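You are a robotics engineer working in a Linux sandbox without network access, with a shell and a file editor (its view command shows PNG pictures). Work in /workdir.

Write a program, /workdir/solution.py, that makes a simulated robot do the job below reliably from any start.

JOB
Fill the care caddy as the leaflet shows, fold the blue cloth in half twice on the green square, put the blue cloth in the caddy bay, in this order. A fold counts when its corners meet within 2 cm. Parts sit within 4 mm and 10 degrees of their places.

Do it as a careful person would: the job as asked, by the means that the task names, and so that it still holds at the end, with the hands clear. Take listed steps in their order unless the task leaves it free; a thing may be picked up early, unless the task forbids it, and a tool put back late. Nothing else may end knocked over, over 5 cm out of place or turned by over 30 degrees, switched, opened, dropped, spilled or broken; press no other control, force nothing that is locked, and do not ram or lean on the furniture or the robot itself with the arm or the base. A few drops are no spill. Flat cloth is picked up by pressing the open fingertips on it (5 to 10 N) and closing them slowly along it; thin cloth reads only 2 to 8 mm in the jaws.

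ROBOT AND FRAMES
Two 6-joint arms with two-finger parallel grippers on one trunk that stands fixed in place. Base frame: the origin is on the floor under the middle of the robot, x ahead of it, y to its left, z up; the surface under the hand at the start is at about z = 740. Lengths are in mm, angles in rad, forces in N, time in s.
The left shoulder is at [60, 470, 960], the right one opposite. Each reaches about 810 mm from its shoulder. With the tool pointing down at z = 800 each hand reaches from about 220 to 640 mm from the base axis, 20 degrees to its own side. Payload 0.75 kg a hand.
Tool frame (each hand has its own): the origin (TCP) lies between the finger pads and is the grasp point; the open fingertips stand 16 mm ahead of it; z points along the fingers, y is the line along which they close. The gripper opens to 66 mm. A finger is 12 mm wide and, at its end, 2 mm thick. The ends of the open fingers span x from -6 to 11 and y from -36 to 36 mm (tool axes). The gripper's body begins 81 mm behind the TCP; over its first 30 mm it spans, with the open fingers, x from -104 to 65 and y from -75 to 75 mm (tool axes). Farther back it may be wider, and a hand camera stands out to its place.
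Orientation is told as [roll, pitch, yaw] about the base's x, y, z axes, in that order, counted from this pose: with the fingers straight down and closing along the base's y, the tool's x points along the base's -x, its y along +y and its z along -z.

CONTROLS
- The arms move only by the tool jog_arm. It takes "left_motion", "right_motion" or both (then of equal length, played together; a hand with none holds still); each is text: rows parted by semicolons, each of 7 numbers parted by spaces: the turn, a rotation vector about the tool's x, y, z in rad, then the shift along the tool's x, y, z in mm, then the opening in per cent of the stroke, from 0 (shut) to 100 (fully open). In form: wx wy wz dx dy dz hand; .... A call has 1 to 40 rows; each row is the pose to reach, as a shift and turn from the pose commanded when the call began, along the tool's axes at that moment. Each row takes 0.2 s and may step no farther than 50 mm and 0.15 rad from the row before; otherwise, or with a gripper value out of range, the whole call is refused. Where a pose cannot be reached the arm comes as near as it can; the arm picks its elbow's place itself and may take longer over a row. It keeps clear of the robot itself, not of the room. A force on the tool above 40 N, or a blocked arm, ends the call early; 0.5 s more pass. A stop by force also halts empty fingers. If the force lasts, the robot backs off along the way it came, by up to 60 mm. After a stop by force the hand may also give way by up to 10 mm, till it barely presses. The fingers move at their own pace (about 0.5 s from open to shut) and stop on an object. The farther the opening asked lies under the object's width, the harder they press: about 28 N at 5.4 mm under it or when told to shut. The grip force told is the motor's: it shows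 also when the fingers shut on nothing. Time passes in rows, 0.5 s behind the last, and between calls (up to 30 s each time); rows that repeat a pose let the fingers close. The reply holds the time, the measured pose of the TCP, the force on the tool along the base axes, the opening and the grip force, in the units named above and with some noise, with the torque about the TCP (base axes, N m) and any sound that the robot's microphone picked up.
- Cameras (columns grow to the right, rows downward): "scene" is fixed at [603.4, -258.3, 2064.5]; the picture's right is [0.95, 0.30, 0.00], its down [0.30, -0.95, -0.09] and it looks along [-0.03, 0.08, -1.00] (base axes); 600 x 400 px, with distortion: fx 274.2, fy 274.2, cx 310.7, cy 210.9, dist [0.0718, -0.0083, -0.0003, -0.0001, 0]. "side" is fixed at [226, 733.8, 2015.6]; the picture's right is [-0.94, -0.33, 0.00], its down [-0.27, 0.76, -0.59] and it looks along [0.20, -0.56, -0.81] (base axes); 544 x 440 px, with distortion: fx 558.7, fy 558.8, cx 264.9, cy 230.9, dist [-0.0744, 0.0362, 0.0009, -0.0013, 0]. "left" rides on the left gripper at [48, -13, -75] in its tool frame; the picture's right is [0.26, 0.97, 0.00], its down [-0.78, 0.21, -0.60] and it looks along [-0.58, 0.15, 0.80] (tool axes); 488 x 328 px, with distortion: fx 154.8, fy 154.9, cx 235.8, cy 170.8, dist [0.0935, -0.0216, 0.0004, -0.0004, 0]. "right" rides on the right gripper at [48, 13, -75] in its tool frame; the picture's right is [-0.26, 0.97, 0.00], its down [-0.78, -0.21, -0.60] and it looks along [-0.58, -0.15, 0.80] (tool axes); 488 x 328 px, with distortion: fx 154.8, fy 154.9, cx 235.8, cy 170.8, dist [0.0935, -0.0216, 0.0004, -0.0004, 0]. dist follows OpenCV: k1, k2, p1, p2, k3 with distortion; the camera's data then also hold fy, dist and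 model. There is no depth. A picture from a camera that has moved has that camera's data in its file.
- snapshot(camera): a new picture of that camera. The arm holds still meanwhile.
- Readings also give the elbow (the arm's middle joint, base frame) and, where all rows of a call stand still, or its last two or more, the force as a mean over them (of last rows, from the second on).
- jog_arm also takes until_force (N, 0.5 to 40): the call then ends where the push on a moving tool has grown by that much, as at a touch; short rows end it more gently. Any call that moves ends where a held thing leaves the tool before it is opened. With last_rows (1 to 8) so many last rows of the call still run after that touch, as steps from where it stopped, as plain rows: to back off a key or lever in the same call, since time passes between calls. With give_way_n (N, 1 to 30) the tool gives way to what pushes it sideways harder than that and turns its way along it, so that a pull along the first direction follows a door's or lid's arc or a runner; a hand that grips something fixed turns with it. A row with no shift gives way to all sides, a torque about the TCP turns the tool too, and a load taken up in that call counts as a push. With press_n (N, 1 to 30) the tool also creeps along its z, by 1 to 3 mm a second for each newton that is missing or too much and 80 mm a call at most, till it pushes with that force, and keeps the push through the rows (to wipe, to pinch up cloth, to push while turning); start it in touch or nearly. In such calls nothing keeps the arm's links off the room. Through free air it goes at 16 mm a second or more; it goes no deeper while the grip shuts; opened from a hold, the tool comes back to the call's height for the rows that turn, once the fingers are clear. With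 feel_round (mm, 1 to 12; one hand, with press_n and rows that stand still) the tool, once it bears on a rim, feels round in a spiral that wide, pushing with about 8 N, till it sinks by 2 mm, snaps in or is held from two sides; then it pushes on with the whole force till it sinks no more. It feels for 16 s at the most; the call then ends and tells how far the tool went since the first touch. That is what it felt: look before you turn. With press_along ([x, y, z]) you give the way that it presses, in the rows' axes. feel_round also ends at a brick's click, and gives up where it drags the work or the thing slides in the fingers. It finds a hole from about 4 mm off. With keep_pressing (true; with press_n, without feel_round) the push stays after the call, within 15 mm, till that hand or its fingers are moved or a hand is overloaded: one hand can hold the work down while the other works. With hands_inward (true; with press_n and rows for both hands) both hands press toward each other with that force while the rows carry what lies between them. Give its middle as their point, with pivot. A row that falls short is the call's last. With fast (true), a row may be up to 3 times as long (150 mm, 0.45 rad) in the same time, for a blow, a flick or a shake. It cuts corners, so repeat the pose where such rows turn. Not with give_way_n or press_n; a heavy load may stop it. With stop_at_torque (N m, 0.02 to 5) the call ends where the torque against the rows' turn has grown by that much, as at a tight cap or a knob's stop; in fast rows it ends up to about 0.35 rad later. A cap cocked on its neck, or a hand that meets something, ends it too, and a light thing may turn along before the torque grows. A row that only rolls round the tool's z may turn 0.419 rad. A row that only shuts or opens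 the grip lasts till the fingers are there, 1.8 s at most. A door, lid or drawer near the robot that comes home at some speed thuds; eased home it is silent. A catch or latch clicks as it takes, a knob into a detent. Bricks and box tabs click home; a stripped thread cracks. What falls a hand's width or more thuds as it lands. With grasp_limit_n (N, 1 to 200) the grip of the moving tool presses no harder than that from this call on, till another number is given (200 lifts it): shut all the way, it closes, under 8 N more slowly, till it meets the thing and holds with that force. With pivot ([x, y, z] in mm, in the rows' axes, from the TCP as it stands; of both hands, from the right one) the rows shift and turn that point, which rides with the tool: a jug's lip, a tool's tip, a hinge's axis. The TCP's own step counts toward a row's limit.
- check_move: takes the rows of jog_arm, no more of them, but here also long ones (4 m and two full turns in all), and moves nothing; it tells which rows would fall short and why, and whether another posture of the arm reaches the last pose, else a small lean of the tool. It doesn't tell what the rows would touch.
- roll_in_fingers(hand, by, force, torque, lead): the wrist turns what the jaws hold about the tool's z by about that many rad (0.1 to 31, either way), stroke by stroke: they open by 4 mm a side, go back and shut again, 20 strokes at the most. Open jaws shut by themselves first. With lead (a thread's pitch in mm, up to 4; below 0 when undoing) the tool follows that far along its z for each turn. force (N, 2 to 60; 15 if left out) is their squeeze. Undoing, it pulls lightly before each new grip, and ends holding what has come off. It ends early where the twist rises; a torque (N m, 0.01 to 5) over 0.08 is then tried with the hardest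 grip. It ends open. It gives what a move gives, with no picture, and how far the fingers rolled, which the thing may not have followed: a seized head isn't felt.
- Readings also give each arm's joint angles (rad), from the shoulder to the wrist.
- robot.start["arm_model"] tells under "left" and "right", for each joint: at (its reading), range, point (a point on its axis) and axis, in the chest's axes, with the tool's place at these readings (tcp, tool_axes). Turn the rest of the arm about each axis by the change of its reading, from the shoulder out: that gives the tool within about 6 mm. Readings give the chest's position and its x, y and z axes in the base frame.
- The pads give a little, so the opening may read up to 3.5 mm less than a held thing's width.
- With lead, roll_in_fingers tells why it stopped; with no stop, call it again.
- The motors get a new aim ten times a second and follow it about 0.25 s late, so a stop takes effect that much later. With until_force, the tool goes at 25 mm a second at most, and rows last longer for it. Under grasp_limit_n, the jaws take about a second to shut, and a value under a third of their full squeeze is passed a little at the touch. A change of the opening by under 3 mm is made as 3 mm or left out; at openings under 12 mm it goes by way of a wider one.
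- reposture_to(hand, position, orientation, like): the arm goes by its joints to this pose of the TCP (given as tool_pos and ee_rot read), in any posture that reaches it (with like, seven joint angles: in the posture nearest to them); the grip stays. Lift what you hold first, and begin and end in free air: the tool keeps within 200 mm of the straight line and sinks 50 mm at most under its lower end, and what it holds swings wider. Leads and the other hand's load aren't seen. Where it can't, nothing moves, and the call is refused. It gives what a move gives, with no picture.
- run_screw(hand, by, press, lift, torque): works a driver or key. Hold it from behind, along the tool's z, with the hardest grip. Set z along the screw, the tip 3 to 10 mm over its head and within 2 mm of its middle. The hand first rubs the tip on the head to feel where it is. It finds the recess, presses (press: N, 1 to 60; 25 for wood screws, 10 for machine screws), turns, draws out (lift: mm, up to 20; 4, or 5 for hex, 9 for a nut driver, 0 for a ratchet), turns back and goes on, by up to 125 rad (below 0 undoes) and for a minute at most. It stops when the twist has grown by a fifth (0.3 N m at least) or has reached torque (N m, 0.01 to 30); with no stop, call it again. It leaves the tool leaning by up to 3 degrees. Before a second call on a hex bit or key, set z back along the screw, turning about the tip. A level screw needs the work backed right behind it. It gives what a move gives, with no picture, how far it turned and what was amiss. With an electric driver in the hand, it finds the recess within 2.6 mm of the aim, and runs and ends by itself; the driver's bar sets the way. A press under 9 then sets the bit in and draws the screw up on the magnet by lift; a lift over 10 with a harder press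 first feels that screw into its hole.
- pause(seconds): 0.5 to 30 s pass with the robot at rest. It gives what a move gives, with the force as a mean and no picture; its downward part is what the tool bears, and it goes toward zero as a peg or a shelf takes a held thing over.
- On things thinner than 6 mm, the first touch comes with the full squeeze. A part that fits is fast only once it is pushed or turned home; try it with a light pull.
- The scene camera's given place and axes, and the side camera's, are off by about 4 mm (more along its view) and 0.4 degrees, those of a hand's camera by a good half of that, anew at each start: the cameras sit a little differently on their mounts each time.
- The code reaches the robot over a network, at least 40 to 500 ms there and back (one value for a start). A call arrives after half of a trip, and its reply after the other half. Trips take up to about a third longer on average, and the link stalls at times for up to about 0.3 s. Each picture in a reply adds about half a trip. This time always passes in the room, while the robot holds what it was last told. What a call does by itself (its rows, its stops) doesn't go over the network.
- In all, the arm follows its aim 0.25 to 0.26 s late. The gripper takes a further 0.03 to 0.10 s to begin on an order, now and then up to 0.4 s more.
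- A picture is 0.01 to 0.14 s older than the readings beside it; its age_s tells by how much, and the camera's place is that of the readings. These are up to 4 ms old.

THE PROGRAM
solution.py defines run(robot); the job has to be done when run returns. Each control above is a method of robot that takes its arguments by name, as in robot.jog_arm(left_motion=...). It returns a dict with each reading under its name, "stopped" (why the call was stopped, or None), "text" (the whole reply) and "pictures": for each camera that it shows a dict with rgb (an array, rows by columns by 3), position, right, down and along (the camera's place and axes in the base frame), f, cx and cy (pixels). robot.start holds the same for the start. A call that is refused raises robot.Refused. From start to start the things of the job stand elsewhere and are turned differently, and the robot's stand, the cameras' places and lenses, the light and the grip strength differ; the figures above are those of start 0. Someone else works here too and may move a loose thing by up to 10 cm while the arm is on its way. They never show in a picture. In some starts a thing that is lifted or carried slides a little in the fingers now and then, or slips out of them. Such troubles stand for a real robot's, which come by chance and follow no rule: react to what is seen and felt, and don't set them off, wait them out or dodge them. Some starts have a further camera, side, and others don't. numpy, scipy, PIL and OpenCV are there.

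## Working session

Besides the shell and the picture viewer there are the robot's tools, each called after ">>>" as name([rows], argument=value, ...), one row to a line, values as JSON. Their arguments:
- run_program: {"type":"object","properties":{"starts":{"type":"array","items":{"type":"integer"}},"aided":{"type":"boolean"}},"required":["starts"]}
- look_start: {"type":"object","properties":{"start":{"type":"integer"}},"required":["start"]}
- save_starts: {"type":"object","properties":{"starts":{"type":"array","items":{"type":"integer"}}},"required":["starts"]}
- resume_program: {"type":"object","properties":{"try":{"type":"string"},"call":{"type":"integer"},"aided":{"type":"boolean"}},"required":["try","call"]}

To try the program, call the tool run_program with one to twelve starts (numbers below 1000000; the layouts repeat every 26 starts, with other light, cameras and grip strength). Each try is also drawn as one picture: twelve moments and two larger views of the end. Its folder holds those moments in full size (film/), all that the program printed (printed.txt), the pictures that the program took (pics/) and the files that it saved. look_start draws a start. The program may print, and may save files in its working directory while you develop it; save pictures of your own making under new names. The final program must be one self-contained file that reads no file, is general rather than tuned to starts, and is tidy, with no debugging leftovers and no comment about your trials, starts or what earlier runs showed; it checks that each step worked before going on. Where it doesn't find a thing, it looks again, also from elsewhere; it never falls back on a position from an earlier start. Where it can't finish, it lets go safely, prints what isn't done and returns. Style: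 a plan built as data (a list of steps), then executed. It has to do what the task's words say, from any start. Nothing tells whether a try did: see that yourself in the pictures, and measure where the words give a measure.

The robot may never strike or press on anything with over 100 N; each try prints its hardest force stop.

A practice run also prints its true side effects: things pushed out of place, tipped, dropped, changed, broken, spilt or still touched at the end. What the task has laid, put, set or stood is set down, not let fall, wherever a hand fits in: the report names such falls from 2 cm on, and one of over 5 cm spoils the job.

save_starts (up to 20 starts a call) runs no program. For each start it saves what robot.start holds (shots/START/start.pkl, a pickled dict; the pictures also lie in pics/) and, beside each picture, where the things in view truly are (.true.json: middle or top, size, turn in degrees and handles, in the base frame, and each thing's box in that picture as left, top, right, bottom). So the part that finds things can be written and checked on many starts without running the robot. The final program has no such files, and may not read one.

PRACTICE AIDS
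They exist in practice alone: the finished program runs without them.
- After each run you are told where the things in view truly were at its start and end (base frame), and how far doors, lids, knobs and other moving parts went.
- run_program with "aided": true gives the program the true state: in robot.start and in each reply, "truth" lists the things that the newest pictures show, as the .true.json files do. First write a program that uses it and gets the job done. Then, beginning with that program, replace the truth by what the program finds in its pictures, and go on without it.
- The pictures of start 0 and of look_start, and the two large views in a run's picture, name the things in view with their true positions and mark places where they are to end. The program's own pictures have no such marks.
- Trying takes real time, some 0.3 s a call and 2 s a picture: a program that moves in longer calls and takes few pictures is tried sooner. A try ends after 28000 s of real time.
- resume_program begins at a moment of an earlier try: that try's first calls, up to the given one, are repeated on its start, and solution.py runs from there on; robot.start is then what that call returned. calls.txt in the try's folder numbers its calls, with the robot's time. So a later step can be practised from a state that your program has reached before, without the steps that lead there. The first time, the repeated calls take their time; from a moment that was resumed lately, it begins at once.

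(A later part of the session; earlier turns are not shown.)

>>> run_program(starts=[160,163,169,167,946,951,952,953,956,957,958,961], aided=true)

```text
start 160: the program ran to its end; ended at 1008 s after 593 calls; force stops 0; side effects: none; picture: runs/116_start160/film.png
truly, at the start (base frame, mm): grease tub middle [367.0, 28.0, 764.0], turned -104.0 degrees; oil bottle middle [392.0, -140.0, 786.0], turned 179.0 degrees; red nozzle brush middle [344.0, -177.0, 793.0], turned -105.0 degrees; yellow nozzle brush middle [366.0, -239.0, 750.0], turned -28.0 degrees; purple nozzle brush middle [425.0, -86.0, 793.0], turned -86.0 degrees; grease tub lid middle [307.0, 176.0, 746.0], turned 113.0 degrees; oil bottle cap middle [300.0, -16.0, 749.0], turned 131.0 degrees; blue cloth middle [523.0, -220.0, 741.0], its own corners [[343.0, -123.0, 741.0], [422.0, -391.0, 741.0], [694.0, -316.0, 741.0], [613.0, -47.0, 743.0]], 100% lying open; green square top [577.0, -565.0, 740.0], turned 90.0 degrees; caddy bay top [512.0, 50.0, 744.0], turned 90.0 degrees; care caddy middle [512.0, 105.0, 750.0], turned -90.0 degrees
truly, at the end (base frame, mm): grease tub middle [559.0, 221.0, 768.0], turned -126.0 degrees; oil bottle middle [469.0, 222.0, 789.0], turned 78.0 degrees; red nozzle brush middle [574.0, 166.0, 797.0], turned -8.0 degrees; yellow nozzle brush middle [306.0, 10.0, 793.0], turned 74.0 degrees; purple nozzle brush middle [425.0, -86.0, 793.0], turned -86.0 degrees; grease tub lid middle [559.0, 221.0, 791.0], turned 124.0 degrees; oil bottle cap middle [469.0, 222.0, 827.0], turned -133.0 degrees; blue cloth middle [523.0, -220.0, 741.0], its own corners [[343.0, -123.0, 741.0], [422.0, -391.0, 741.0], [694.0, -316.0, 741.0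], [613.0, -47.0, 743.0]], 100% lying open; green square top [577.0, -565.0, 740.0], turned 90.0 degrees; caddy bay top [513.0, 49.0, 744.0], turned 90.0 degrees; seal tin middle [472.0, 667.0, 750.0], turned -78.0 degrees; fuse carton middle [562.0, 663.0, 750.0], turned -96.0 degrees; care caddy middle [513.0, 104.0, 750.0], turned -90.0 degrees; filter cartridge middle [652.0, 668.0, 750.0], turned -90.0 degrees
truly, parts that move: white spares box right front ear turns from 90 (shut) to 0 (open) degrees: -0 at the start, -0 to -0 on the way, -0 at the end
done: find the caddy and the green square
done: put the grease tub in its pocket
done: press the lid on the tub
done: put the oil bottle in its pocket
done: press the cap on the bottle
RETRY red [ 1.3 -1.9 16.7]
done: put the red brush in the red ring
looking again, since the yellow is not where it was set down
looking again, since the yellow is not to be seen
looking again, since the yellow is not to be seen
looking again, since the yellow is not to be seen
looking again, since the yellow is not to be seen
looking again, since the yellow is not to be seen
looking again, since the yellow is not to be seen
looking again, since the yellow is not to be seen
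looking again, since the yellow is not to be seen
looking again, since the yellow is not to be seen
looking again, since the yellow is not to be seen
looking again, since the yellow is not to be seen
Stopped, since the yellow could not be brought to its place. Not done: put the yellow brush in the yellow ring; put the purple brush in the purple ring; fold the cloth in half on the green square; fold the cloth in half again; put the cloth in the bay

start 163: the program ran to its end; ended at 903 s after 541 calls; force stops 0; side effects: none; picture: runs/116_start163/film.png
truly, at the start (base frame, mm): grease tub middle [356.0, 228.0, 764.0], turned 39.0 degrees; oil bottle middle [407.0, 61.0, 785.0], turned 23.0 degrees; red nozzle brush middle [393.0, -102.0, 793.0], turned -92.0 degrees; yellow nozzle brush middle [428.0, -225.0, 793.0], turned -94.0 degrees; purple nozzle brush middle [388.0, -36.0, 793.0], turned -79.0 degrees; grease tub lid middle [385.0, 130.0, 746.0], turned -162.0 degrees; oil bottle cap middle [409.0, -152.0, 749.0], turned 113.0 degrees; blue cloth middle [618.0, -195.0, 741.0], its own corners [[468.0, -53.0, 741.0], [476.0, -334.0, 741.0], [759.0, -331.0, 741.0], [752.0, -50.0, 743.0]], 100% lying open; green square top [627.0, -565.0, 740.0], turned 90.0 degrees; caddy bay top [562.0, 50.0, 744.0], turned 90.0 degrees; care caddy middle [562.0, 105.0, 750.0], turned -90.0 degrees
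truly, at the end (base frame, mm): grease tub middle [609.0, 222.0, 768.0], turned 63.0 degrees; oil bottle middle [519.0, 223.0, 789.0], turned 46.0 degrees; red nozzle brush middle [624.0, 167.0, 797.0], turned -94.0 degrees; yellow nozzle brush middle [563.0, 166.0, 797.0], turned -3.0 degrees; purple nozzle brush middle [504.0, 167.0, 797.0], turned -31.0 degrees; grease tub lid middle [609.0, 222.0, 791.0], turned -140.0 degrees; oil bottle cap middle [519.0, 223.0, 827.0], turned 53.0 degrees; blue cloth middle [519.0, 7.0, 755.0], its own corners [[454.0, -70.0, 764.0], [478.0, -40.0, 761.0], [480.0, -40.0, 761.0], [465.0, -70.0, 744.0]], 29% lying open; green square top [627.0, -565.0, 740.0], turned 90.0 degrees; caddy bay top [562.0, 50.0, 744.0], turned 90.0 degrees; seal tin middle [522.0, 668.0, 750.0], turned -78.0 degrees; fuse carton middle [612.0, 663.0, 750.0], turned -96.0 degrees; white spares box right front ear middle [529.0, 771.0, 741.0], turned to -0.0 degrees (shut 90.0, open 0.0)
truly, parts that move: white spares box right front ear turns from 90 (shut) to 0 (open) degrees: -0 at the start, -0 to -0 on the way, -0 at the end
done: find the caddy and the green square
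done: put the grease tub in its pocket
done: press the lid on the tub
done: put the oil bottle in its pocket
done: press the cap on the bottle
done: put the red brush in the red ring
done: put the yellow brush in the yellow ring
done: put the purple brush in the purple ring
done: fold the cloth in half on the green square
done: fold the cloth in half again
Stopped, since the cloth does not lie within the bay. Not done: put the cloth in the bay

start 169: the program ran to its end; ended at 1215 s after 613 calls; force stops 0; side effects: none; picture: runs/116_start169/film.png
truly, at the start (base frame, mm): grease tub middle [315.0, 212.0, 764.0], turned -161.0 degrees; oil bottle middle [301.0, 35.0, 785.0], turned 87.0 degrees; red nozzle brush middle [331.0, -121.0, 793.0], turned -121.0 degrees; yellow nozzle brush middle [335.0, -197.0, 793.0], turned -91.0 degrees; purple nozzle brush middle [381.0, -122.0, 793.0], turned -105.0 degrees; grease tub lid middle [337.0, 100.0, 746.0], turned -36.0 degrees; oil bottle cap middle [377.0, -175.0, 749.0], turned 80.0 degrees; blue cloth middle [534.0, -192.0, 742.0], its own corners [[431.0, -31.0, 781.0], [358.0, -285.0, 741.0], [630.0, -362.0, 741.0], [702.0, -91.0, 743.0]], 100% lying open; green square top [577.0, -565.0, 740.0], turned 90.0 degrees; caddy bay top [512.0, 50.0, 744.0], turned 90.0 degrees; care caddy middle [512.0, 105.0, 750.0], turned -90.0 degrees
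truly, at the end (base frame, mm): grease tub middle [558.0, 222.0, 768.0], turned -142.0 degrees; oil bottle middle [468.0, 222.0, 789.0], turned 111.0 degrees; red nozzle brush middle [573.0, 166.0, 797.0], turned -121.0 degrees; yellow nozzle brush middle [513.0, 166.0, 797.0], turned -60.0 degrees; purple nozzle brush middle [452.0, 166.0, 797.0], turned 171.0 degrees; grease tub lid middle [558.0, 222.0, 791.0], turned 40.0 degrees; oil bottle cap middle [468.0, 222.0, 827.0], turned 95.0 degrees; blue cloth middle [508.0, 56.0, 748.0], its own corners [[440.0, -28.0, 755.0], [440.0, 29.0, 745.0], [446.0, 27.0, 747.0], [454.0, -33.0, 745.0]], 32% lying open; green square top [577.0, -565.0, 740.0], turned 90.0 degrees; caddy bay top [512.0, 50.0, 744.0], turned 90.0 degrees; seal tin middle [472.0, 668.0, 750.0], turned -78.0 degrees; fuse carton middle [562.0, 663.0, 750.0], turned -96.0 degrees; filter cartridge middle [652.0, 668.0, 750.0], turned -90.0 degrees; care caddy middle [512.0, 105.0, 750.0], turned -90.0 degrees
truly, parts that move: white spares box right front ear turns from 90 (shut) to 0 (open) degrees: -0 at the start, -0 to -0 on the way, -0 at the end
done: find the caddy and the green square
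done: put the grease tub in its pocket
done: press the lid on the tub
done: put the oil bottle in its pocket
looking again, since the purple is not where it was
looking again, since the cap lies the other way round
done: press the cap on the bottle
done: put the red brush in the red ring
done: put the yellow brush in the yellow ring
done: put the purple brush in the purple ring
done: fold the cloth in half on the green square
done: fold the cloth in half again
done: put the cloth in the bay

start 167: the program ran to its end; ended at 1342 s after 669 calls; force stops 0; side effects: none; picture: runs/116_start167/film.png
truly, at the start (base frame, mm): grease tub middle [301.0, 229.0, 764.0], turned 153.0 degrees; oil bottle middle [307.0, 70.0, 785.0], turned 179.0 degrees; red nozzle brush middle [299.0, -140.0, 793.0], turned -115.0 degrees; yellow nozzle brush middle [387.0, -105.0, 793.0], turned -91.0 degrees; purple nozzle brush middle [330.0, 19.0, 793.0], turned -101.0 degrees; grease tub lid middle [352.0, 128.0, 746.0], turned 87.0 degrees; oil bottle cap middle [418.0, -185.0, 749.0], turned 88.0 degrees; blue cloth middle [542.0, -143.0, 745.0], its own corners [[389.0, -11.0, 752.0], [405.0, -281.0, 741.0], [689.0, -272.0, 741.0], [661.0, 8.0, 743.0]], 100% lying open; green square top [577.0, -565.0, 740.0], turned 90.0 degrees; caddy bay top [512.0, 50.0, 744.0], turned 90.0 degrees; care caddy middle [512.0, 105.0, 750.0], turned -90.0 degrees
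truly, at the end (base frame, mm): grease tub middle [557.0, 223.0, 768.0], turned 164.0 degrees; oil bottle middle [467.0, 222.0, 789.0], turned -157.0 degrees; red nozzle brush middle [572.0, 166.0, 797.0], turned -104.0 degrees; yellow nozzle brush middle [512.0, 167.0, 797.0], turned -163.0 degrees; purple nozzle brush middle [453.0, 166.0, 797.0], turned -125.0 degrees; grease tub lid middle [557.0, 223.0, 791.0], turned -165.0 degrees; oil bottle cap middle [467.0, 222.0, 827.0], turned 168.0 degrees; blue cloth middle [502.0, 41.0, 748.0], its own corners [[441.0, -23.0, 759.0], [442.0, -28.0, 745.0], [451.0, -29.0, 746.0], [439.0, -21.0, 758.0]], 28% lying open; green square top [577.0, -565.0, 740.0], turned 90.0 degrees; caddy bay top [512.0, 50.0, 744.0], turned 90.0 degrees; seal tin middle [472.0, 667.0, 750.0], turned -78.0 degrees; care caddy middle [512.0, 105.0, 750.0], turned -90.0 degrees
truly, parts that move: white spares box right front ear turns from 90 (shut) to 0 (open) degrees: -0 at the start, -0 to -0 on the way, -0 at the end
done: find the caddy and the green square
done: put the grease tub in its pocket
done: press the lid on the tub
done: put the oil bottle in its pocket
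looking again, since the cap is not where it was
looking again, since the cap lies the other way round
done: press the cap on the bottle
done: put the red brush in the red ring
done: put the yellow brush in the yellow ring
done: put the purple brush in the purple ring
done: fold the cloth in half on the green square
done: fold the cloth in half again
done: put the cloth in the bay

start 946: the program ran to its end; ended at 1039 s after 638 calls; force stops 0; side effects: none; picture: runs/116_start946/film.png
truly, at the start (base frame, mm): grease tub middle [362.0, 130.0, 764.0], turned -94.0 degrees; oil bottle middle [348.0, -52.0, 785.0], turned -64.0 degrees; red nozzle brush middle [386.0, -117.0, 793.0], turned -94.0 degrees; yellow nozzle brush middle [408.0, -353.0, 794.0], turned -81.0 degrees; purple nozzle brush middle [385.0, -251.0, 795.0], turned -106.0 degrees; grease tub lid middle [342.0, 35.0, 746.0], turned -141.0 degrees; oil bottle cap middle [329.0, -261.0, 749.0], turned -69.0 degrees; blue cloth middle [495.0, -314.0, 741.0], its own corners [[327.0, -195.0, 741.0], [376.0, -472.0, 741.0], [655.0, -427.0, 741.0], [606.0, -152.0, 743.0]], 100% lying open; green square top [577.0, -665.0, 740.0], turned 90.0 degrees; caddy bay top [512.0, -50.0, 744.0], turned 90.0 degrees; care caddy middle [512.0, 5.0, 750.0], turned -90.0 degrees
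truly, at the end (base frame, mm): grease tub middle [561.0, 118.0, 768.0], turned -105.0 degrees; oil bottle middle [472.0, 119.0, 789.0], turned -41.0 degrees; red nozzle brush middle [577.0, 62.0, 797.0], turned -106.0 degrees; yellow nozzle brush middle [517.0, 63.0, 797.0], turned 15.0 degrees; purple nozzle brush middle [457.0, 64.0, 797.0], turned -106.0 degrees; grease tub lid middle [561.0, 118.0, 791.0], turned -117.0 degrees; oil bottle cap middle [472.0, 119.0, 827.0], turned 106.0 degrees; blue cloth middle [517.0, -34.0, 750.0], its own corners [[455.0, -30.0, 752.0], [444.0, -35.0, 745.0], [451.0, -39.0, 747.0], [482.0, -141.0, 765.0]], 32% lying open; green square top [577.0, -665.0, 740.0], turned 90.0 degrees; caddy bay top [516.0, -53.0, 744.0], turned 90.0 degrees; seal tin middle [472.0, 567.0, 750.0], turned -78.0 degrees; fuse carton middle [562.0, 563.0, 750.0], turned -96.0 degrees; white spares box right front ear middle [480.0, 670.0, 741.0], turned to -0.0 degrees (shut 90.0, open 0.0); white spares box right side middle [572.0, 670.0, 741.0], turned to -0.0 degrees (shut 90.0, open 0.0); white spares box inner wall middle [423.0, 778.0, 741.0], turned to -0.0 degrees (shut 90.0, open 0.0); filter cartridge middle [652.0, 568.0, 750.0], turned -90.0 degrees
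truly, parts that move: white spares box right front ear turns from 90 (shut) to 0 (open) degrees: -0 at the start, -0 to -0 on the way, -0 at the end; white spares box right side turns from 90 (shut) to 0 (open) degrees: -0 at the start, -0 to -0 on the way, -0 at the end; white spares box inner wall turns from 90 (shut) to 0 (open) degrees: -0 at the start, -0 to -0 on the way, -0 at the end
done: find the caddy and the green square
done: put the grease tub in its pocket
done: press the lid on the tub
done: put the oil bottle in its pocket
done: press the cap on the bottle
done: put the red brush in the red ring
RETRY yellow [ 1.9 -1.4 15.6]
RETRY yellow [ 1.5 -0.7 15.3]
RETRY yellow [ 1.8 -1.6 16.2]
done: put the yellow brush in the yellow ring
done: put the purple brush in the purple ring
done: fold the cloth in half on the green square
done: fold the cloth in half again
Stopped, since the cloth does not lie within the bay. Not done: put the cloth in the bay

start 951: the program ran to its end; ended at 804 s after 407 calls; force stops 0; side effects: none; picture: runs/116_start951/film.png
truly, at the start (base frame, mm): grease tub middle [308.0, 221.0, 764.0], turned 107.0 degrees; oil bottle middle [321.0, 30.0, 785.0], turned 19.0 degrees; red nozzle brush middle [379.0, -96.0, 793.0], turned -67.0 degrees; yellow nozzle brush middle [351.0, -141.0, 793.0], turned -96.0 degrees; purple nozzle brush middle [431.0, -86.0, 795.0], turned -76.0 degrees; grease tub lid middle [320.0, 109.0, 746.0], turned 71.0 degrees; oil bottle cap middle [337.0, -55.0, 749.0], turned 133.0 degrees; blue cloth middle [512.0, -206.0, 741.0], its own corners [[392.0, -39.0, 741.0], [347.0, -315.0, 741.0], [625.0, -367.0, 741.0], [669.0, -89.0, 743.0]], 100% lying open; green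 square top [577.0, -565.0, 740.0], turned 90.0 degrees; caddy bay top [512.0, 50.0, 744.0], turned 90.0 degrees; care caddy middle [512.0, 105.0, 750.0], turned -90.0 degrees
truly, at the end (base frame, mm): grease tub middle [560.0, 220.0, 768.0], turned 131.0 degrees; oil bottle middle [471.0, 220.0, 789.0], turned 42.0 degrees; red nozzle brush middle [576.0, 164.0, 797.0], turned -81.0 degrees; yellow nozzle brush middle [515.0, 164.0, 797.0], turned -20.0 degrees; purple nozzle brush middle [456.0, 164.0, 797.0], turned -3.0 degrees; grease tub lid middle [560.0, 220.0, 791.0], turned 106.0 degrees; oil bottle cap middle [471.0, 220.0, 827.0], turned -119.0 degrees; blue cloth middle [509.0, 41.0, 749.0], its own corners [[445.0, -19.0, 754.0], [442.0, -18.0, 745.0], [447.0, -20.0, 746.0], [444.0, -24.0, 758.0]], 28% lying open; green square top [577.0, -565.0, 740.0], turned 90.0 degrees; caddy bay top [514.0, 48.0, 744.0], turned 90.0 degrees; care caddy middle [515.0, 103.0, 750.0], turned -90.0 degrees
truly, parts that move: white spares box right front ear turns from 90 (shut) to 0 (open) degrees: -0 at the start, -0 to -0 on the way, -0 at the end
done: find the caddy and the green square
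done: put the grease tub in its pocket
done: press the lid on the tub
done: put the oil bottle in its pocket
done: press the cap on the bottle
done: put the red brush in the red ring
done: put the yellow brush in the yellow ring
RETRY purple [ 1.6 -1.7 16. ]
RETRY purple [ 1.9 -2.6 16.6]
done: put the purple brush in the purple ring
done: fold the cloth in half on the green square
done: fold the cloth in half again
done: put the cloth in the bay

start 952: the program ran to its end; ended at 959 s after 538 calls; force stops 0; side effects: none; picture: runs/116_start952/film.png
truly, at the start (base frame, mm): grease tub middle [308.0, 170.0, 764.0], turned -95.0 degrees; oil bottle middle [326.0, 60.0, 785.0], turned 105.0 degrees; red nozzle brush middle [300.0, -132.0, 750.0], turned -97.0 degrees; yellow nozzle brush middle [315.0, -161.0, 793.0], turned -89.0 degrees; purple nozzle brush middle [373.0, -90.0, 795.0], turned -91.0 degrees; grease tub lid middle [373.0, 167.0, 746.0], turned -103.0 degrees; oil bottle cap middle [386.0, -11.0, 749.0], turned -147.0 degrees; blue cloth middle [500.0, -215.0, 741.0], its own corners [[366.0, -60.0, 741.0], [344.0, -338.0, 741.0], [626.0, -365.0, 741.0], [646.0, -85.0, 743.0]], 100% lying open; green square top [577.0, -565.0, 740.0], turned 90.0 degrees; caddy bay top [512.0, 50.0, 744.0], turned 90.0 degrees; care caddy middle [512.0, 105.0, 750.0], turned -90.0 degrees; caddy leaflet middle [764.0, -45.0, 873.0], turned -97.0 degrees
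truly, at the end (base frame, mm): grease tub middle [562.0, 221.0, 768.0], turned -68.0 degrees; oil bottle middle [473.0, 221.0, 789.0], turned 117.0 degrees; red nozzle brush middle [577.0, 165.0, 797.0], turned 95.0 degrees; yellow nozzle brush middle [518.0, 165.0, 797.0], turned -160.0 degrees; purple nozzle brush middle [458.0, 165.0, 797.0], turned -41.0 degrees; grease tub lid middle [562.0, 221.0, 791.0], turned -126.0 degrees; oil bottle cap middle [473.0, 221.0, 827.0], turned -166.0 degrees; blue cloth middle [495.0, 0.0, 756.0], its own corners [[487.0, -73.0, 777.0], [474.0, -66.0, 762.0], [458.0, -66.0, 764.0], [472.0, -83.0, 768.0]], 28% lying open; green square top [577.0, -565.0, 740.0], turned 90.0 degrees; caddy bay top [516.0, 48.0, 744.0], turned 90.0 degrees; seal tin middle [472.0, 667.0, 750.0], turned -78.0 degrees; fuse carton middle [562.0, 663.0, 750.0], turned -96.0 degrees
truly, parts that move: white spares box right front ear turns from 90 (shut) to 0 (open) degrees: -0 at the start, -0 to -0 on the way, -0 at the end
done: find the caddy and the green square
looking again, since the tub is not where it was
done: put the grease tub in its pocket
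done: press the lid on the tub
done: put the oil bottle in its pocket
done: press the cap on the bottle
done: put the red brush in the red ring
done: put the yellow brush in the yellow ring
done: put the purple brush in the purple ring
the corners of the first fold do not meet
done: fold the cloth in half on the green square
done: fold the cloth in half again
Stopped, since the cloth does not lie within the bay. Not done: put the cloth in the bay

start 953: the program ran to its end; ended at 703 s after 437 calls; force stops 0; side effects: none; picture: runs/116_start953/film.png
truly, at the start (base frame, mm): grease tub middle [304.0, 247.0, 764.0], turned -153.0 degrees; oil bottle middle [340.0, 52.0, 785.0], turned 85.0 degrees; red nozzle brush middle [304.0, -119.0, 793.0], turned -68.0 degrees; yellow nozzle brush middle [351.0, -175.0, 793.0], turned -68.0 degrees; purple nozzle brush middle [365.0, -14.0, 793.0], turned -91.0 degrees; grease tub lid middle [341.0, 133.0, 746.0], turned -138.0 degrees; oil bottle cap middle [418.0, -79.0, 749.0], turned 69.0 degrees; blue cloth middle [518.0, -222.0, 741.0], its own corners [[336.0, -131.0, 741.0], [422.0, -394.0, 741.0], [692.0, -310.0, 741.0], [601.0, -47.0, 743.0]], 100% lying open; green square top [577.0, -565.0, 740.0], turned 90.0 degrees; caddy bay top [512.0, 50.0, 744.0], turned 90.0 degrees; care caddy middle [512.0, 105.0, 750.0], turned -90.0 degrees
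truly, at the end (base frame, mm): grease tub middle [566.0, 217.0, 768.0], turned -141.0 degrees; oil bottle middle [476.0, 219.0, 789.0], turned 122.0 degrees; red nozzle brush middle [581.0, 162.0, 797.0], turned -52.0 degrees; yellow nozzle brush middle [521.0, 163.0, 797.0], turned 3.0 degrees; purple nozzle brush middle [461.0, 163.0, 797.0], turned -127.0 degrees; grease tub lid middle [566.0, 217.0, 791.0], turned -61.0 degrees; oil bottle cap middle [476.0, 219.0, 827.0], turned 58.0 degrees; blue cloth middle [471.0, -473.0, 741.0], its own corners [[311.0, -346.0, 741.0], [344.0, -624.0, 741.0], [618.0, -580.0, 742.0], [592.0, -327.0, 743.0]], 99% lying open; green square top [577.0, -565.0, 740.0], turned 90.0 degrees; caddy bay top [520.0, 46.0, 744.0], turned 90.0 degrees; white spares box right front ear middle [479.0, 771.0, 741.0], turned to -0.0 degrees (shut 90.0, open 0.0)
truly, parts that move: white spares box right front ear turns from 90 (shut) to 0 (open) degrees: -0 at the start, -0 to -0 on the way, -0 at the end
done: find the caddy and the green square
done: put the grease tub in its pocket
looking again, since the lid is not where it was
done: press the lid on the tub
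done: put the oil bottle in its pocket
done: press the cap on the bottle
done: put the red brush in the red ring
RETRY yellow [ 2.4 -1.2 17.4]
RETRY yellow [ 1.4 -0.3 17.1]
RETRY yellow [ 2.5 -1.5 17.5]
RETRY yellow [ 1.4 -1.  17.3]
done: put the yellow brush in the yellow ring
done: put the purple brush in the purple ring
Stopped, since the cloth does not slide to its place on the green square. Not done: fold the cloth in half on the green square; fold the cloth in half again; put the cloth in the bay

start 956: the program ran to its end; ended at 937 s after 515 calls; force stops 0; side effects: none; picture: runs/116_start956/film.png
truly, at the start (base frame, mm): grease tub middle [313.0, 228.0, 764.0], turned -77.0 degrees; oil bottle middle [331.0, -190.0, 786.0], turned -21.0 degrees; red nozzle brush middle [359.0, -27.0, 793.0], turned -119.0 degrees; yellow nozzle brush middle [277.0, -168.0, 793.0], turned -77.0 degrees; purple nozzle brush middle [403.0, -114.0, 794.0], turned -65.0 degrees; grease tub lid middle [310.0, 83.0, 746.0], turned 176.0 degrees; oil bottle cap middle [341.0, 146.0, 749.0], turned 107.0 degrees; blue cloth middle [468.0, -205.0, 741.0], its own corners [[331.0, -54.0, 741.0], [317.0, -330.0, 741.0], [598.0, -352.0, 741.0], [611.0, -72.0, 743.0]], 100% lying open; green square top [577.0, -565.0, 740.0], turned 90.0 degrees; caddy bay top [512.0, 50.0, 744.0], turned 90.0 degrees; care caddy middle [512.0, 105.0, 750.0], turned -90.0 degrees
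truly, at the end (base frame, mm): grease tub middle [560.0, 221.0, 768.0], turned -66.0 degrees; oil bottle middle [470.0, 222.0, 789.0], turned -71.0 degrees; red nozzle brush middle [573.0, 166.0, 797.0], turned -108.0 degrees; yellow nozzle brush middle [515.0, 166.0, 797.0], turned 31.0 degrees; purple nozzle brush middle [455.0, 166.0, 797.0], turned 18.0 degrees; grease tub lid middle [560.0, 221.0, 791.0], turned -112.0 degrees; oil bottle cap middle [470.0, 222.0, 827.0], turned -144.0 degrees; blue cloth middle [506.0, 46.0, 749.0], its own corners [[436.0, -10.0, 749.0], [438.0, -15.0, 745.0], [446.0, -7.0, 747.0], [458.0, -17.0, 761.0]], 27% lying open; green square top [577.0, -565.0, 740.0], turned 90.0 degrees; caddy bay top [514.0, 49.0, 744.0], turned 90.0 degrees; seal tin middle [472.0, 668.0, 750.0], turned -78.0 degrees; fuse carton middle [562.0, 663.0, 750.0], turned -96.0 degrees; filter cartridge middle [652.0, 668.0, 750.0], turned -90.0 degrees; care caddy middle [514.0, 104.0, 750.0], turned -90.0 degrees
truly, parts that move: white spares box right front ear turns from 90 (shut) to 0 (open) degrees: -0 at the start, -0 to -0 on the way, -0 at the end
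done: find the caddy and the green square
done: put the grease tub in its pocket
done: press the lid on the tub
done: put the oil bottle in its pocket
done: press the cap on the bottle
done: put the red brush in the red ring
done: put the yellow brush in the yellow ring
done: put the purple brush in the purple ring
the corners of the first fold do not meet
done: fold the cloth in half on the green square
done: fold the cloth in half again
done: put the cloth in the bay

start 957: the program ran to its end; ended at 679 s after 395 calls; force stops 0; side effects: none; picture: runs/116_start957/film.png
truly, at the start (base frame, mm): grease tub middle [366.0, 170.0, 764.0], turned -88.0 degrees; oil bottle middle [353.0, 29.0, 785.0], turned 171.0 degrees; red nozzle brush middle [350.0, -202.0, 793.0], turned -76.0 degrees; yellow nozzle brush middle [278.0, -132.0, 793.0], turned -95.0 degrees; purple nozzle brush middle [436.0, -83.0, 795.0], turned -61.0 degrees; grease tub lid middle [305.0, 95.0, 746.0], turned 98.0 degrees; oil bottle cap middle [321.0, -127.0, 749.0], turned 70.0 degrees; blue cloth middle [544.0, -233.0, 741.0], its own corners [[416.0, -73.0, 741.0], [386.0, -353.0, 741.0], [668.0, -385.0, 741.0], [691.0, -106.0, 743.0]], 100% lying open; green square top [577.0, -565.0, 740.0], turned 90.0 degrees; caddy bay top [512.0, 50.0, 744.0], turned 90.0 degrees; care caddy middle [512.0, 105.0, 750.0], turned -90.0 degrees
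truly, at the end (base frame, mm): grease tub middle [558.0, 221.0, 768.0], turned -108.0 degrees; oil bottle middle [469.0, 222.0, 789.0], turned -168.0 degrees; red nozzle brush middle [575.0, 166.0, 797.0], turned -4.0 degrees; yellow nozzle brush middle [515.0, 165.0, 797.0], turned 13.0 degrees; purple nozzle brush middle [455.0, 166.0, 797.0], turned 23.0 degrees; grease tub lid middle [558.0, 221.0, 791.0], turned 134.0 degrees; oil bottle cap middle [469.0, 222.0, 827.0], turned 94.0 degrees; blue cloth middle [502.0, 39.0, 749.0], its own corners [[431.0, -13.0, 751.0], [437.0, -22.0, 745.0], [447.0, -25.0, 746.0], [431.0, -19.0, 758.0]], 28% lying open; green square top [577.0, -565.0, 740.0], turned 90.0 degrees; caddy bay top [514.0, 49.0, 744.0], turned 90.0 degrees; seal tin middle [472.0, 667.0, 750.0], turned -78.0 degrees; fuse carton middle [562.0, 663.0, 750.0], turned -96.0 degrees; white spares box right front ear middle [480.0, 770.0, 741.0], turned to -0.0 degrees (shut 90.0, open 0.0); filter cartridge middle [652.0, 668.0, 750.0], turned -90.0 degrees; care caddy middle [514.0, 104.0, 750.0], turned -90.0 degrees
truly, parts that move: white spares box right front ear turns from 90 (shut) to 0 (open) degrees: -0 at the start, -0 to -0 on the way, -0 at the end
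done: find the caddy and the green square
done: put the grease tub in its pocket
done: press the lid on the tub
done: put the oil bottle in its pocket
done: press the cap on the bottle
done: put the red brush in the red ring
done: put the yellow brush in the yellow ring
done: put the purple brush in the purple ring
done: fold the cloth in half on the green square
done: fold the cloth in half again
done: put the cloth in the bay

start 958: the program ran to its end; ended at 846 s after 453 calls; force stops 0; side effects: none; picture: runs/116_start958/film.png
truly, at the start (base frame, mm): grease tub middle [336.0, 130.0, 764.0], turned -117.0 degrees; oil bottle middle [392.0, -167.0, 785.0], turned 82.0 degrees; red nozzle brush middle [312.0, -181.0, 793.0], turned -58.0 degrees; yellow nozzle brush middle [423.0, -288.0, 793.0], turned -127.0 degrees; purple nozzle brush middle [391.0, -46.0, 793.0], turned -90.0 degrees; grease tub lid middle [315.0, 24.0, 746.0], turned 40.0 degrees; oil bottle cap middle [420.0, -123.0, 749.0], turned 135.0 degrees; blue cloth middle [571.0, -254.0, 741.0], its own corners [[433.0, -103.0, 741.0], [418.0, -373.0, 741.0], [699.0, -402.0, 741.0], [714.0, -122.0, 750.0]], 100% lying open; green square top [577.0, -615.0, 740.0], turned 90.0 degrees; caddy bay top [512.0, 0.0, 744.0], turned 90.0 degrees; care caddy middle [512.0, 55.0, 750.0], turned -90.0 degrees
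truly, at the end (base frame, mm): grease tub middle [557.0, 172.0, 768.0], turned -104.0 degrees; oil bottle middle [469.0, 172.0, 789.0], turned 118.0 degrees; red nozzle brush middle [574.0, 116.0, 797.0], turned 38.0 degrees; yellow nozzle brush middle [512.0, 116.0, 797.0], turned -66.0 degrees; purple nozzle brush middle [452.0, 117.0, 797.0], turned -126.0 degrees; grease tub lid middle [557.0, 172.0, 791.0], turned 88.0 degrees; oil bottle cap middle [469.0, 172.0, 827.0], turned 97.0 degrees; blue cloth middle [497.0, -5.0, 750.0], its own corners [[432.0, -67.0, 754.0], [425.0, -58.0, 745.0], [432.0, -62.0, 746.0], [430.0, -71.0, 758.0]], 27% lying open; green square top [577.0, -615.0, 740.0], turned 90.0 degrees; caddy bay top [513.0, 0.0, 744.0], turned 90.0 degrees; seal tin middle [472.0, 617.0, 750.0], turned -78.0 degrees; fuse carton middle [562.0, 613.0, 750.0], turned -96.0 degrees; filter cartridge middle [652.0, 618.0, 750.0], turned -90.0 degrees
truly, parts that move: white spares box right side turns from 90 (shut) to 0 (open) degrees: -0 at the start, -0 to -0 on the way, -0 at the end; white spares box right front ear turns from 90 (shut) to 0 (open) degrees: -0 at the start, -0 to -0 on the way, -0 at the end; white spares box inner wall turns from 90 (shut) to 0 (open) degrees: -0 at the start, -0 to -0 on the way, -0 at the end
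done: find the caddy and the green square
done: put the grease tub in its pocket
done: press the lid on the tub
done: put the oil bottle in its pocket
done: press the cap on the bottle
done: put the red brush in the red ring
done: put the yellow brush in the yellow ring
done: put the purple brush in the purple ring
done: fold the cloth in half on the green square
done: fold the cloth in half again
Stopped, since the cloth does not lie within the bay. Not done: put the cloth in the bay

start 961: the program ran to its end; ended at 1004 s after 528 calls; force stops 0; side effects: none; picture: runs/116_start961/film.png
truly, at the start (base frame, mm): grease tub middle [328.0, 246.0, 764.0], turned -91.0 degrees; oil bottle middle [310.0, -186.0, 785.0], turned 60.0 degrees; red nozzle brush middle [297.0, -56.0, 793.0], turned -69.0 degrees; yellow nozzle brush middle [370.0, -108.0, 793.0], turned -96.0 degrees; purple nozzle brush middle [376.0, -60.0, 793.0], turned -78.0 degrees; grease tub lid middle [364.0, 62.0, 746.0], turned -152.0 degrees; oil bottle cap middle [436.0, -77.0, 749.0], turned 179.0 degrees; blue cloth middle [492.0, -232.0, 741.0], its own corners [[414.0, -48.0, 744.0], [310.0, -310.0, 741.0], [574.0, -410.0, 741.0], [668.0, -145.0, 743.0]], 100% lying open; green square top [577.0, -565.0, 740.0], turned 90.0 degrees; caddy bay top [512.0, 50.0, 744.0], turned 90.0 degrees; care caddy middle [512.0, 105.0, 750.0], turned -90.0 degrees; caddy leaflet middle [776.0, -67.0, 873.0], turned -95.0 degrees
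truly, at the end (base frame, mm): grease tub middle [559.0, 222.0, 768.0], turned -79.0 degrees; oil bottle middle [468.0, 222.0, 789.0], turned 97.0 degrees; red nozzle brush middle [572.0, 166.0, 797.0], turned -33.0 degrees; yellow nozzle brush middle [513.0, 166.0, 797.0], turned -72.0 degrees; purple nozzle brush middle [453.0, 166.0, 797.0], turned -30.0 degrees; grease tub lid middle [559.0, 222.0, 791.0], turned -44.0 degrees; oil bottle cap middle [468.0, 222.0, 827.0], turned -170.0 degrees; blue cloth middle [505.0, 43.0, 749.0], its own corners [[439.0, -17.0, 756.0], [442.0, -20.0, 745.0], [447.0, -21.0, 746.0], [442.0, -19.0, 757.0]], 28% lying open; green square top [577.0, -565.0, 740.0], turned 90.0 degrees; caddy bay top [512.0, 50.0, 744.0], turned 90.0 degrees; seal tin middle [472.0, 667.0, 750.0], turned -78.0 degrees; fuse carton middle [562.0, 663.0, 750.0], turned -96.0 degrees; white spares box right front ear middle [480.0, 770.0, 741.0], turned to -0.0 degrees (shut 90.0, open 0.0); filter cartridge middle [652.0, 668.0, 750.0], turned -90.0 degrees; care caddy middle [512.0, 105.0, 750.0], turned -90.0 degrees
truly, parts that move: white spares box right front ear turns from 90 (shut) to 0 (open) degrees: -0 at the start, -0 to -0 on the way, -0 at the end
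done: find the caddy and the green square
done: put the grease tub in its pocket
looking again, since the lid is not where it was
done: press the lid on the tub
done: put the oil bottle in its pocket
looking again, since the fingers did not close on the yellow
done: press the cap on the bottle
done: put the red brush in the red ring
done: put the yellow brush in the yellow ring
done: put the purple brush in the purple ring
done: fold the cloth in half on the green square
done: fold the cloth in half again
done: put the cloth in the bay
```

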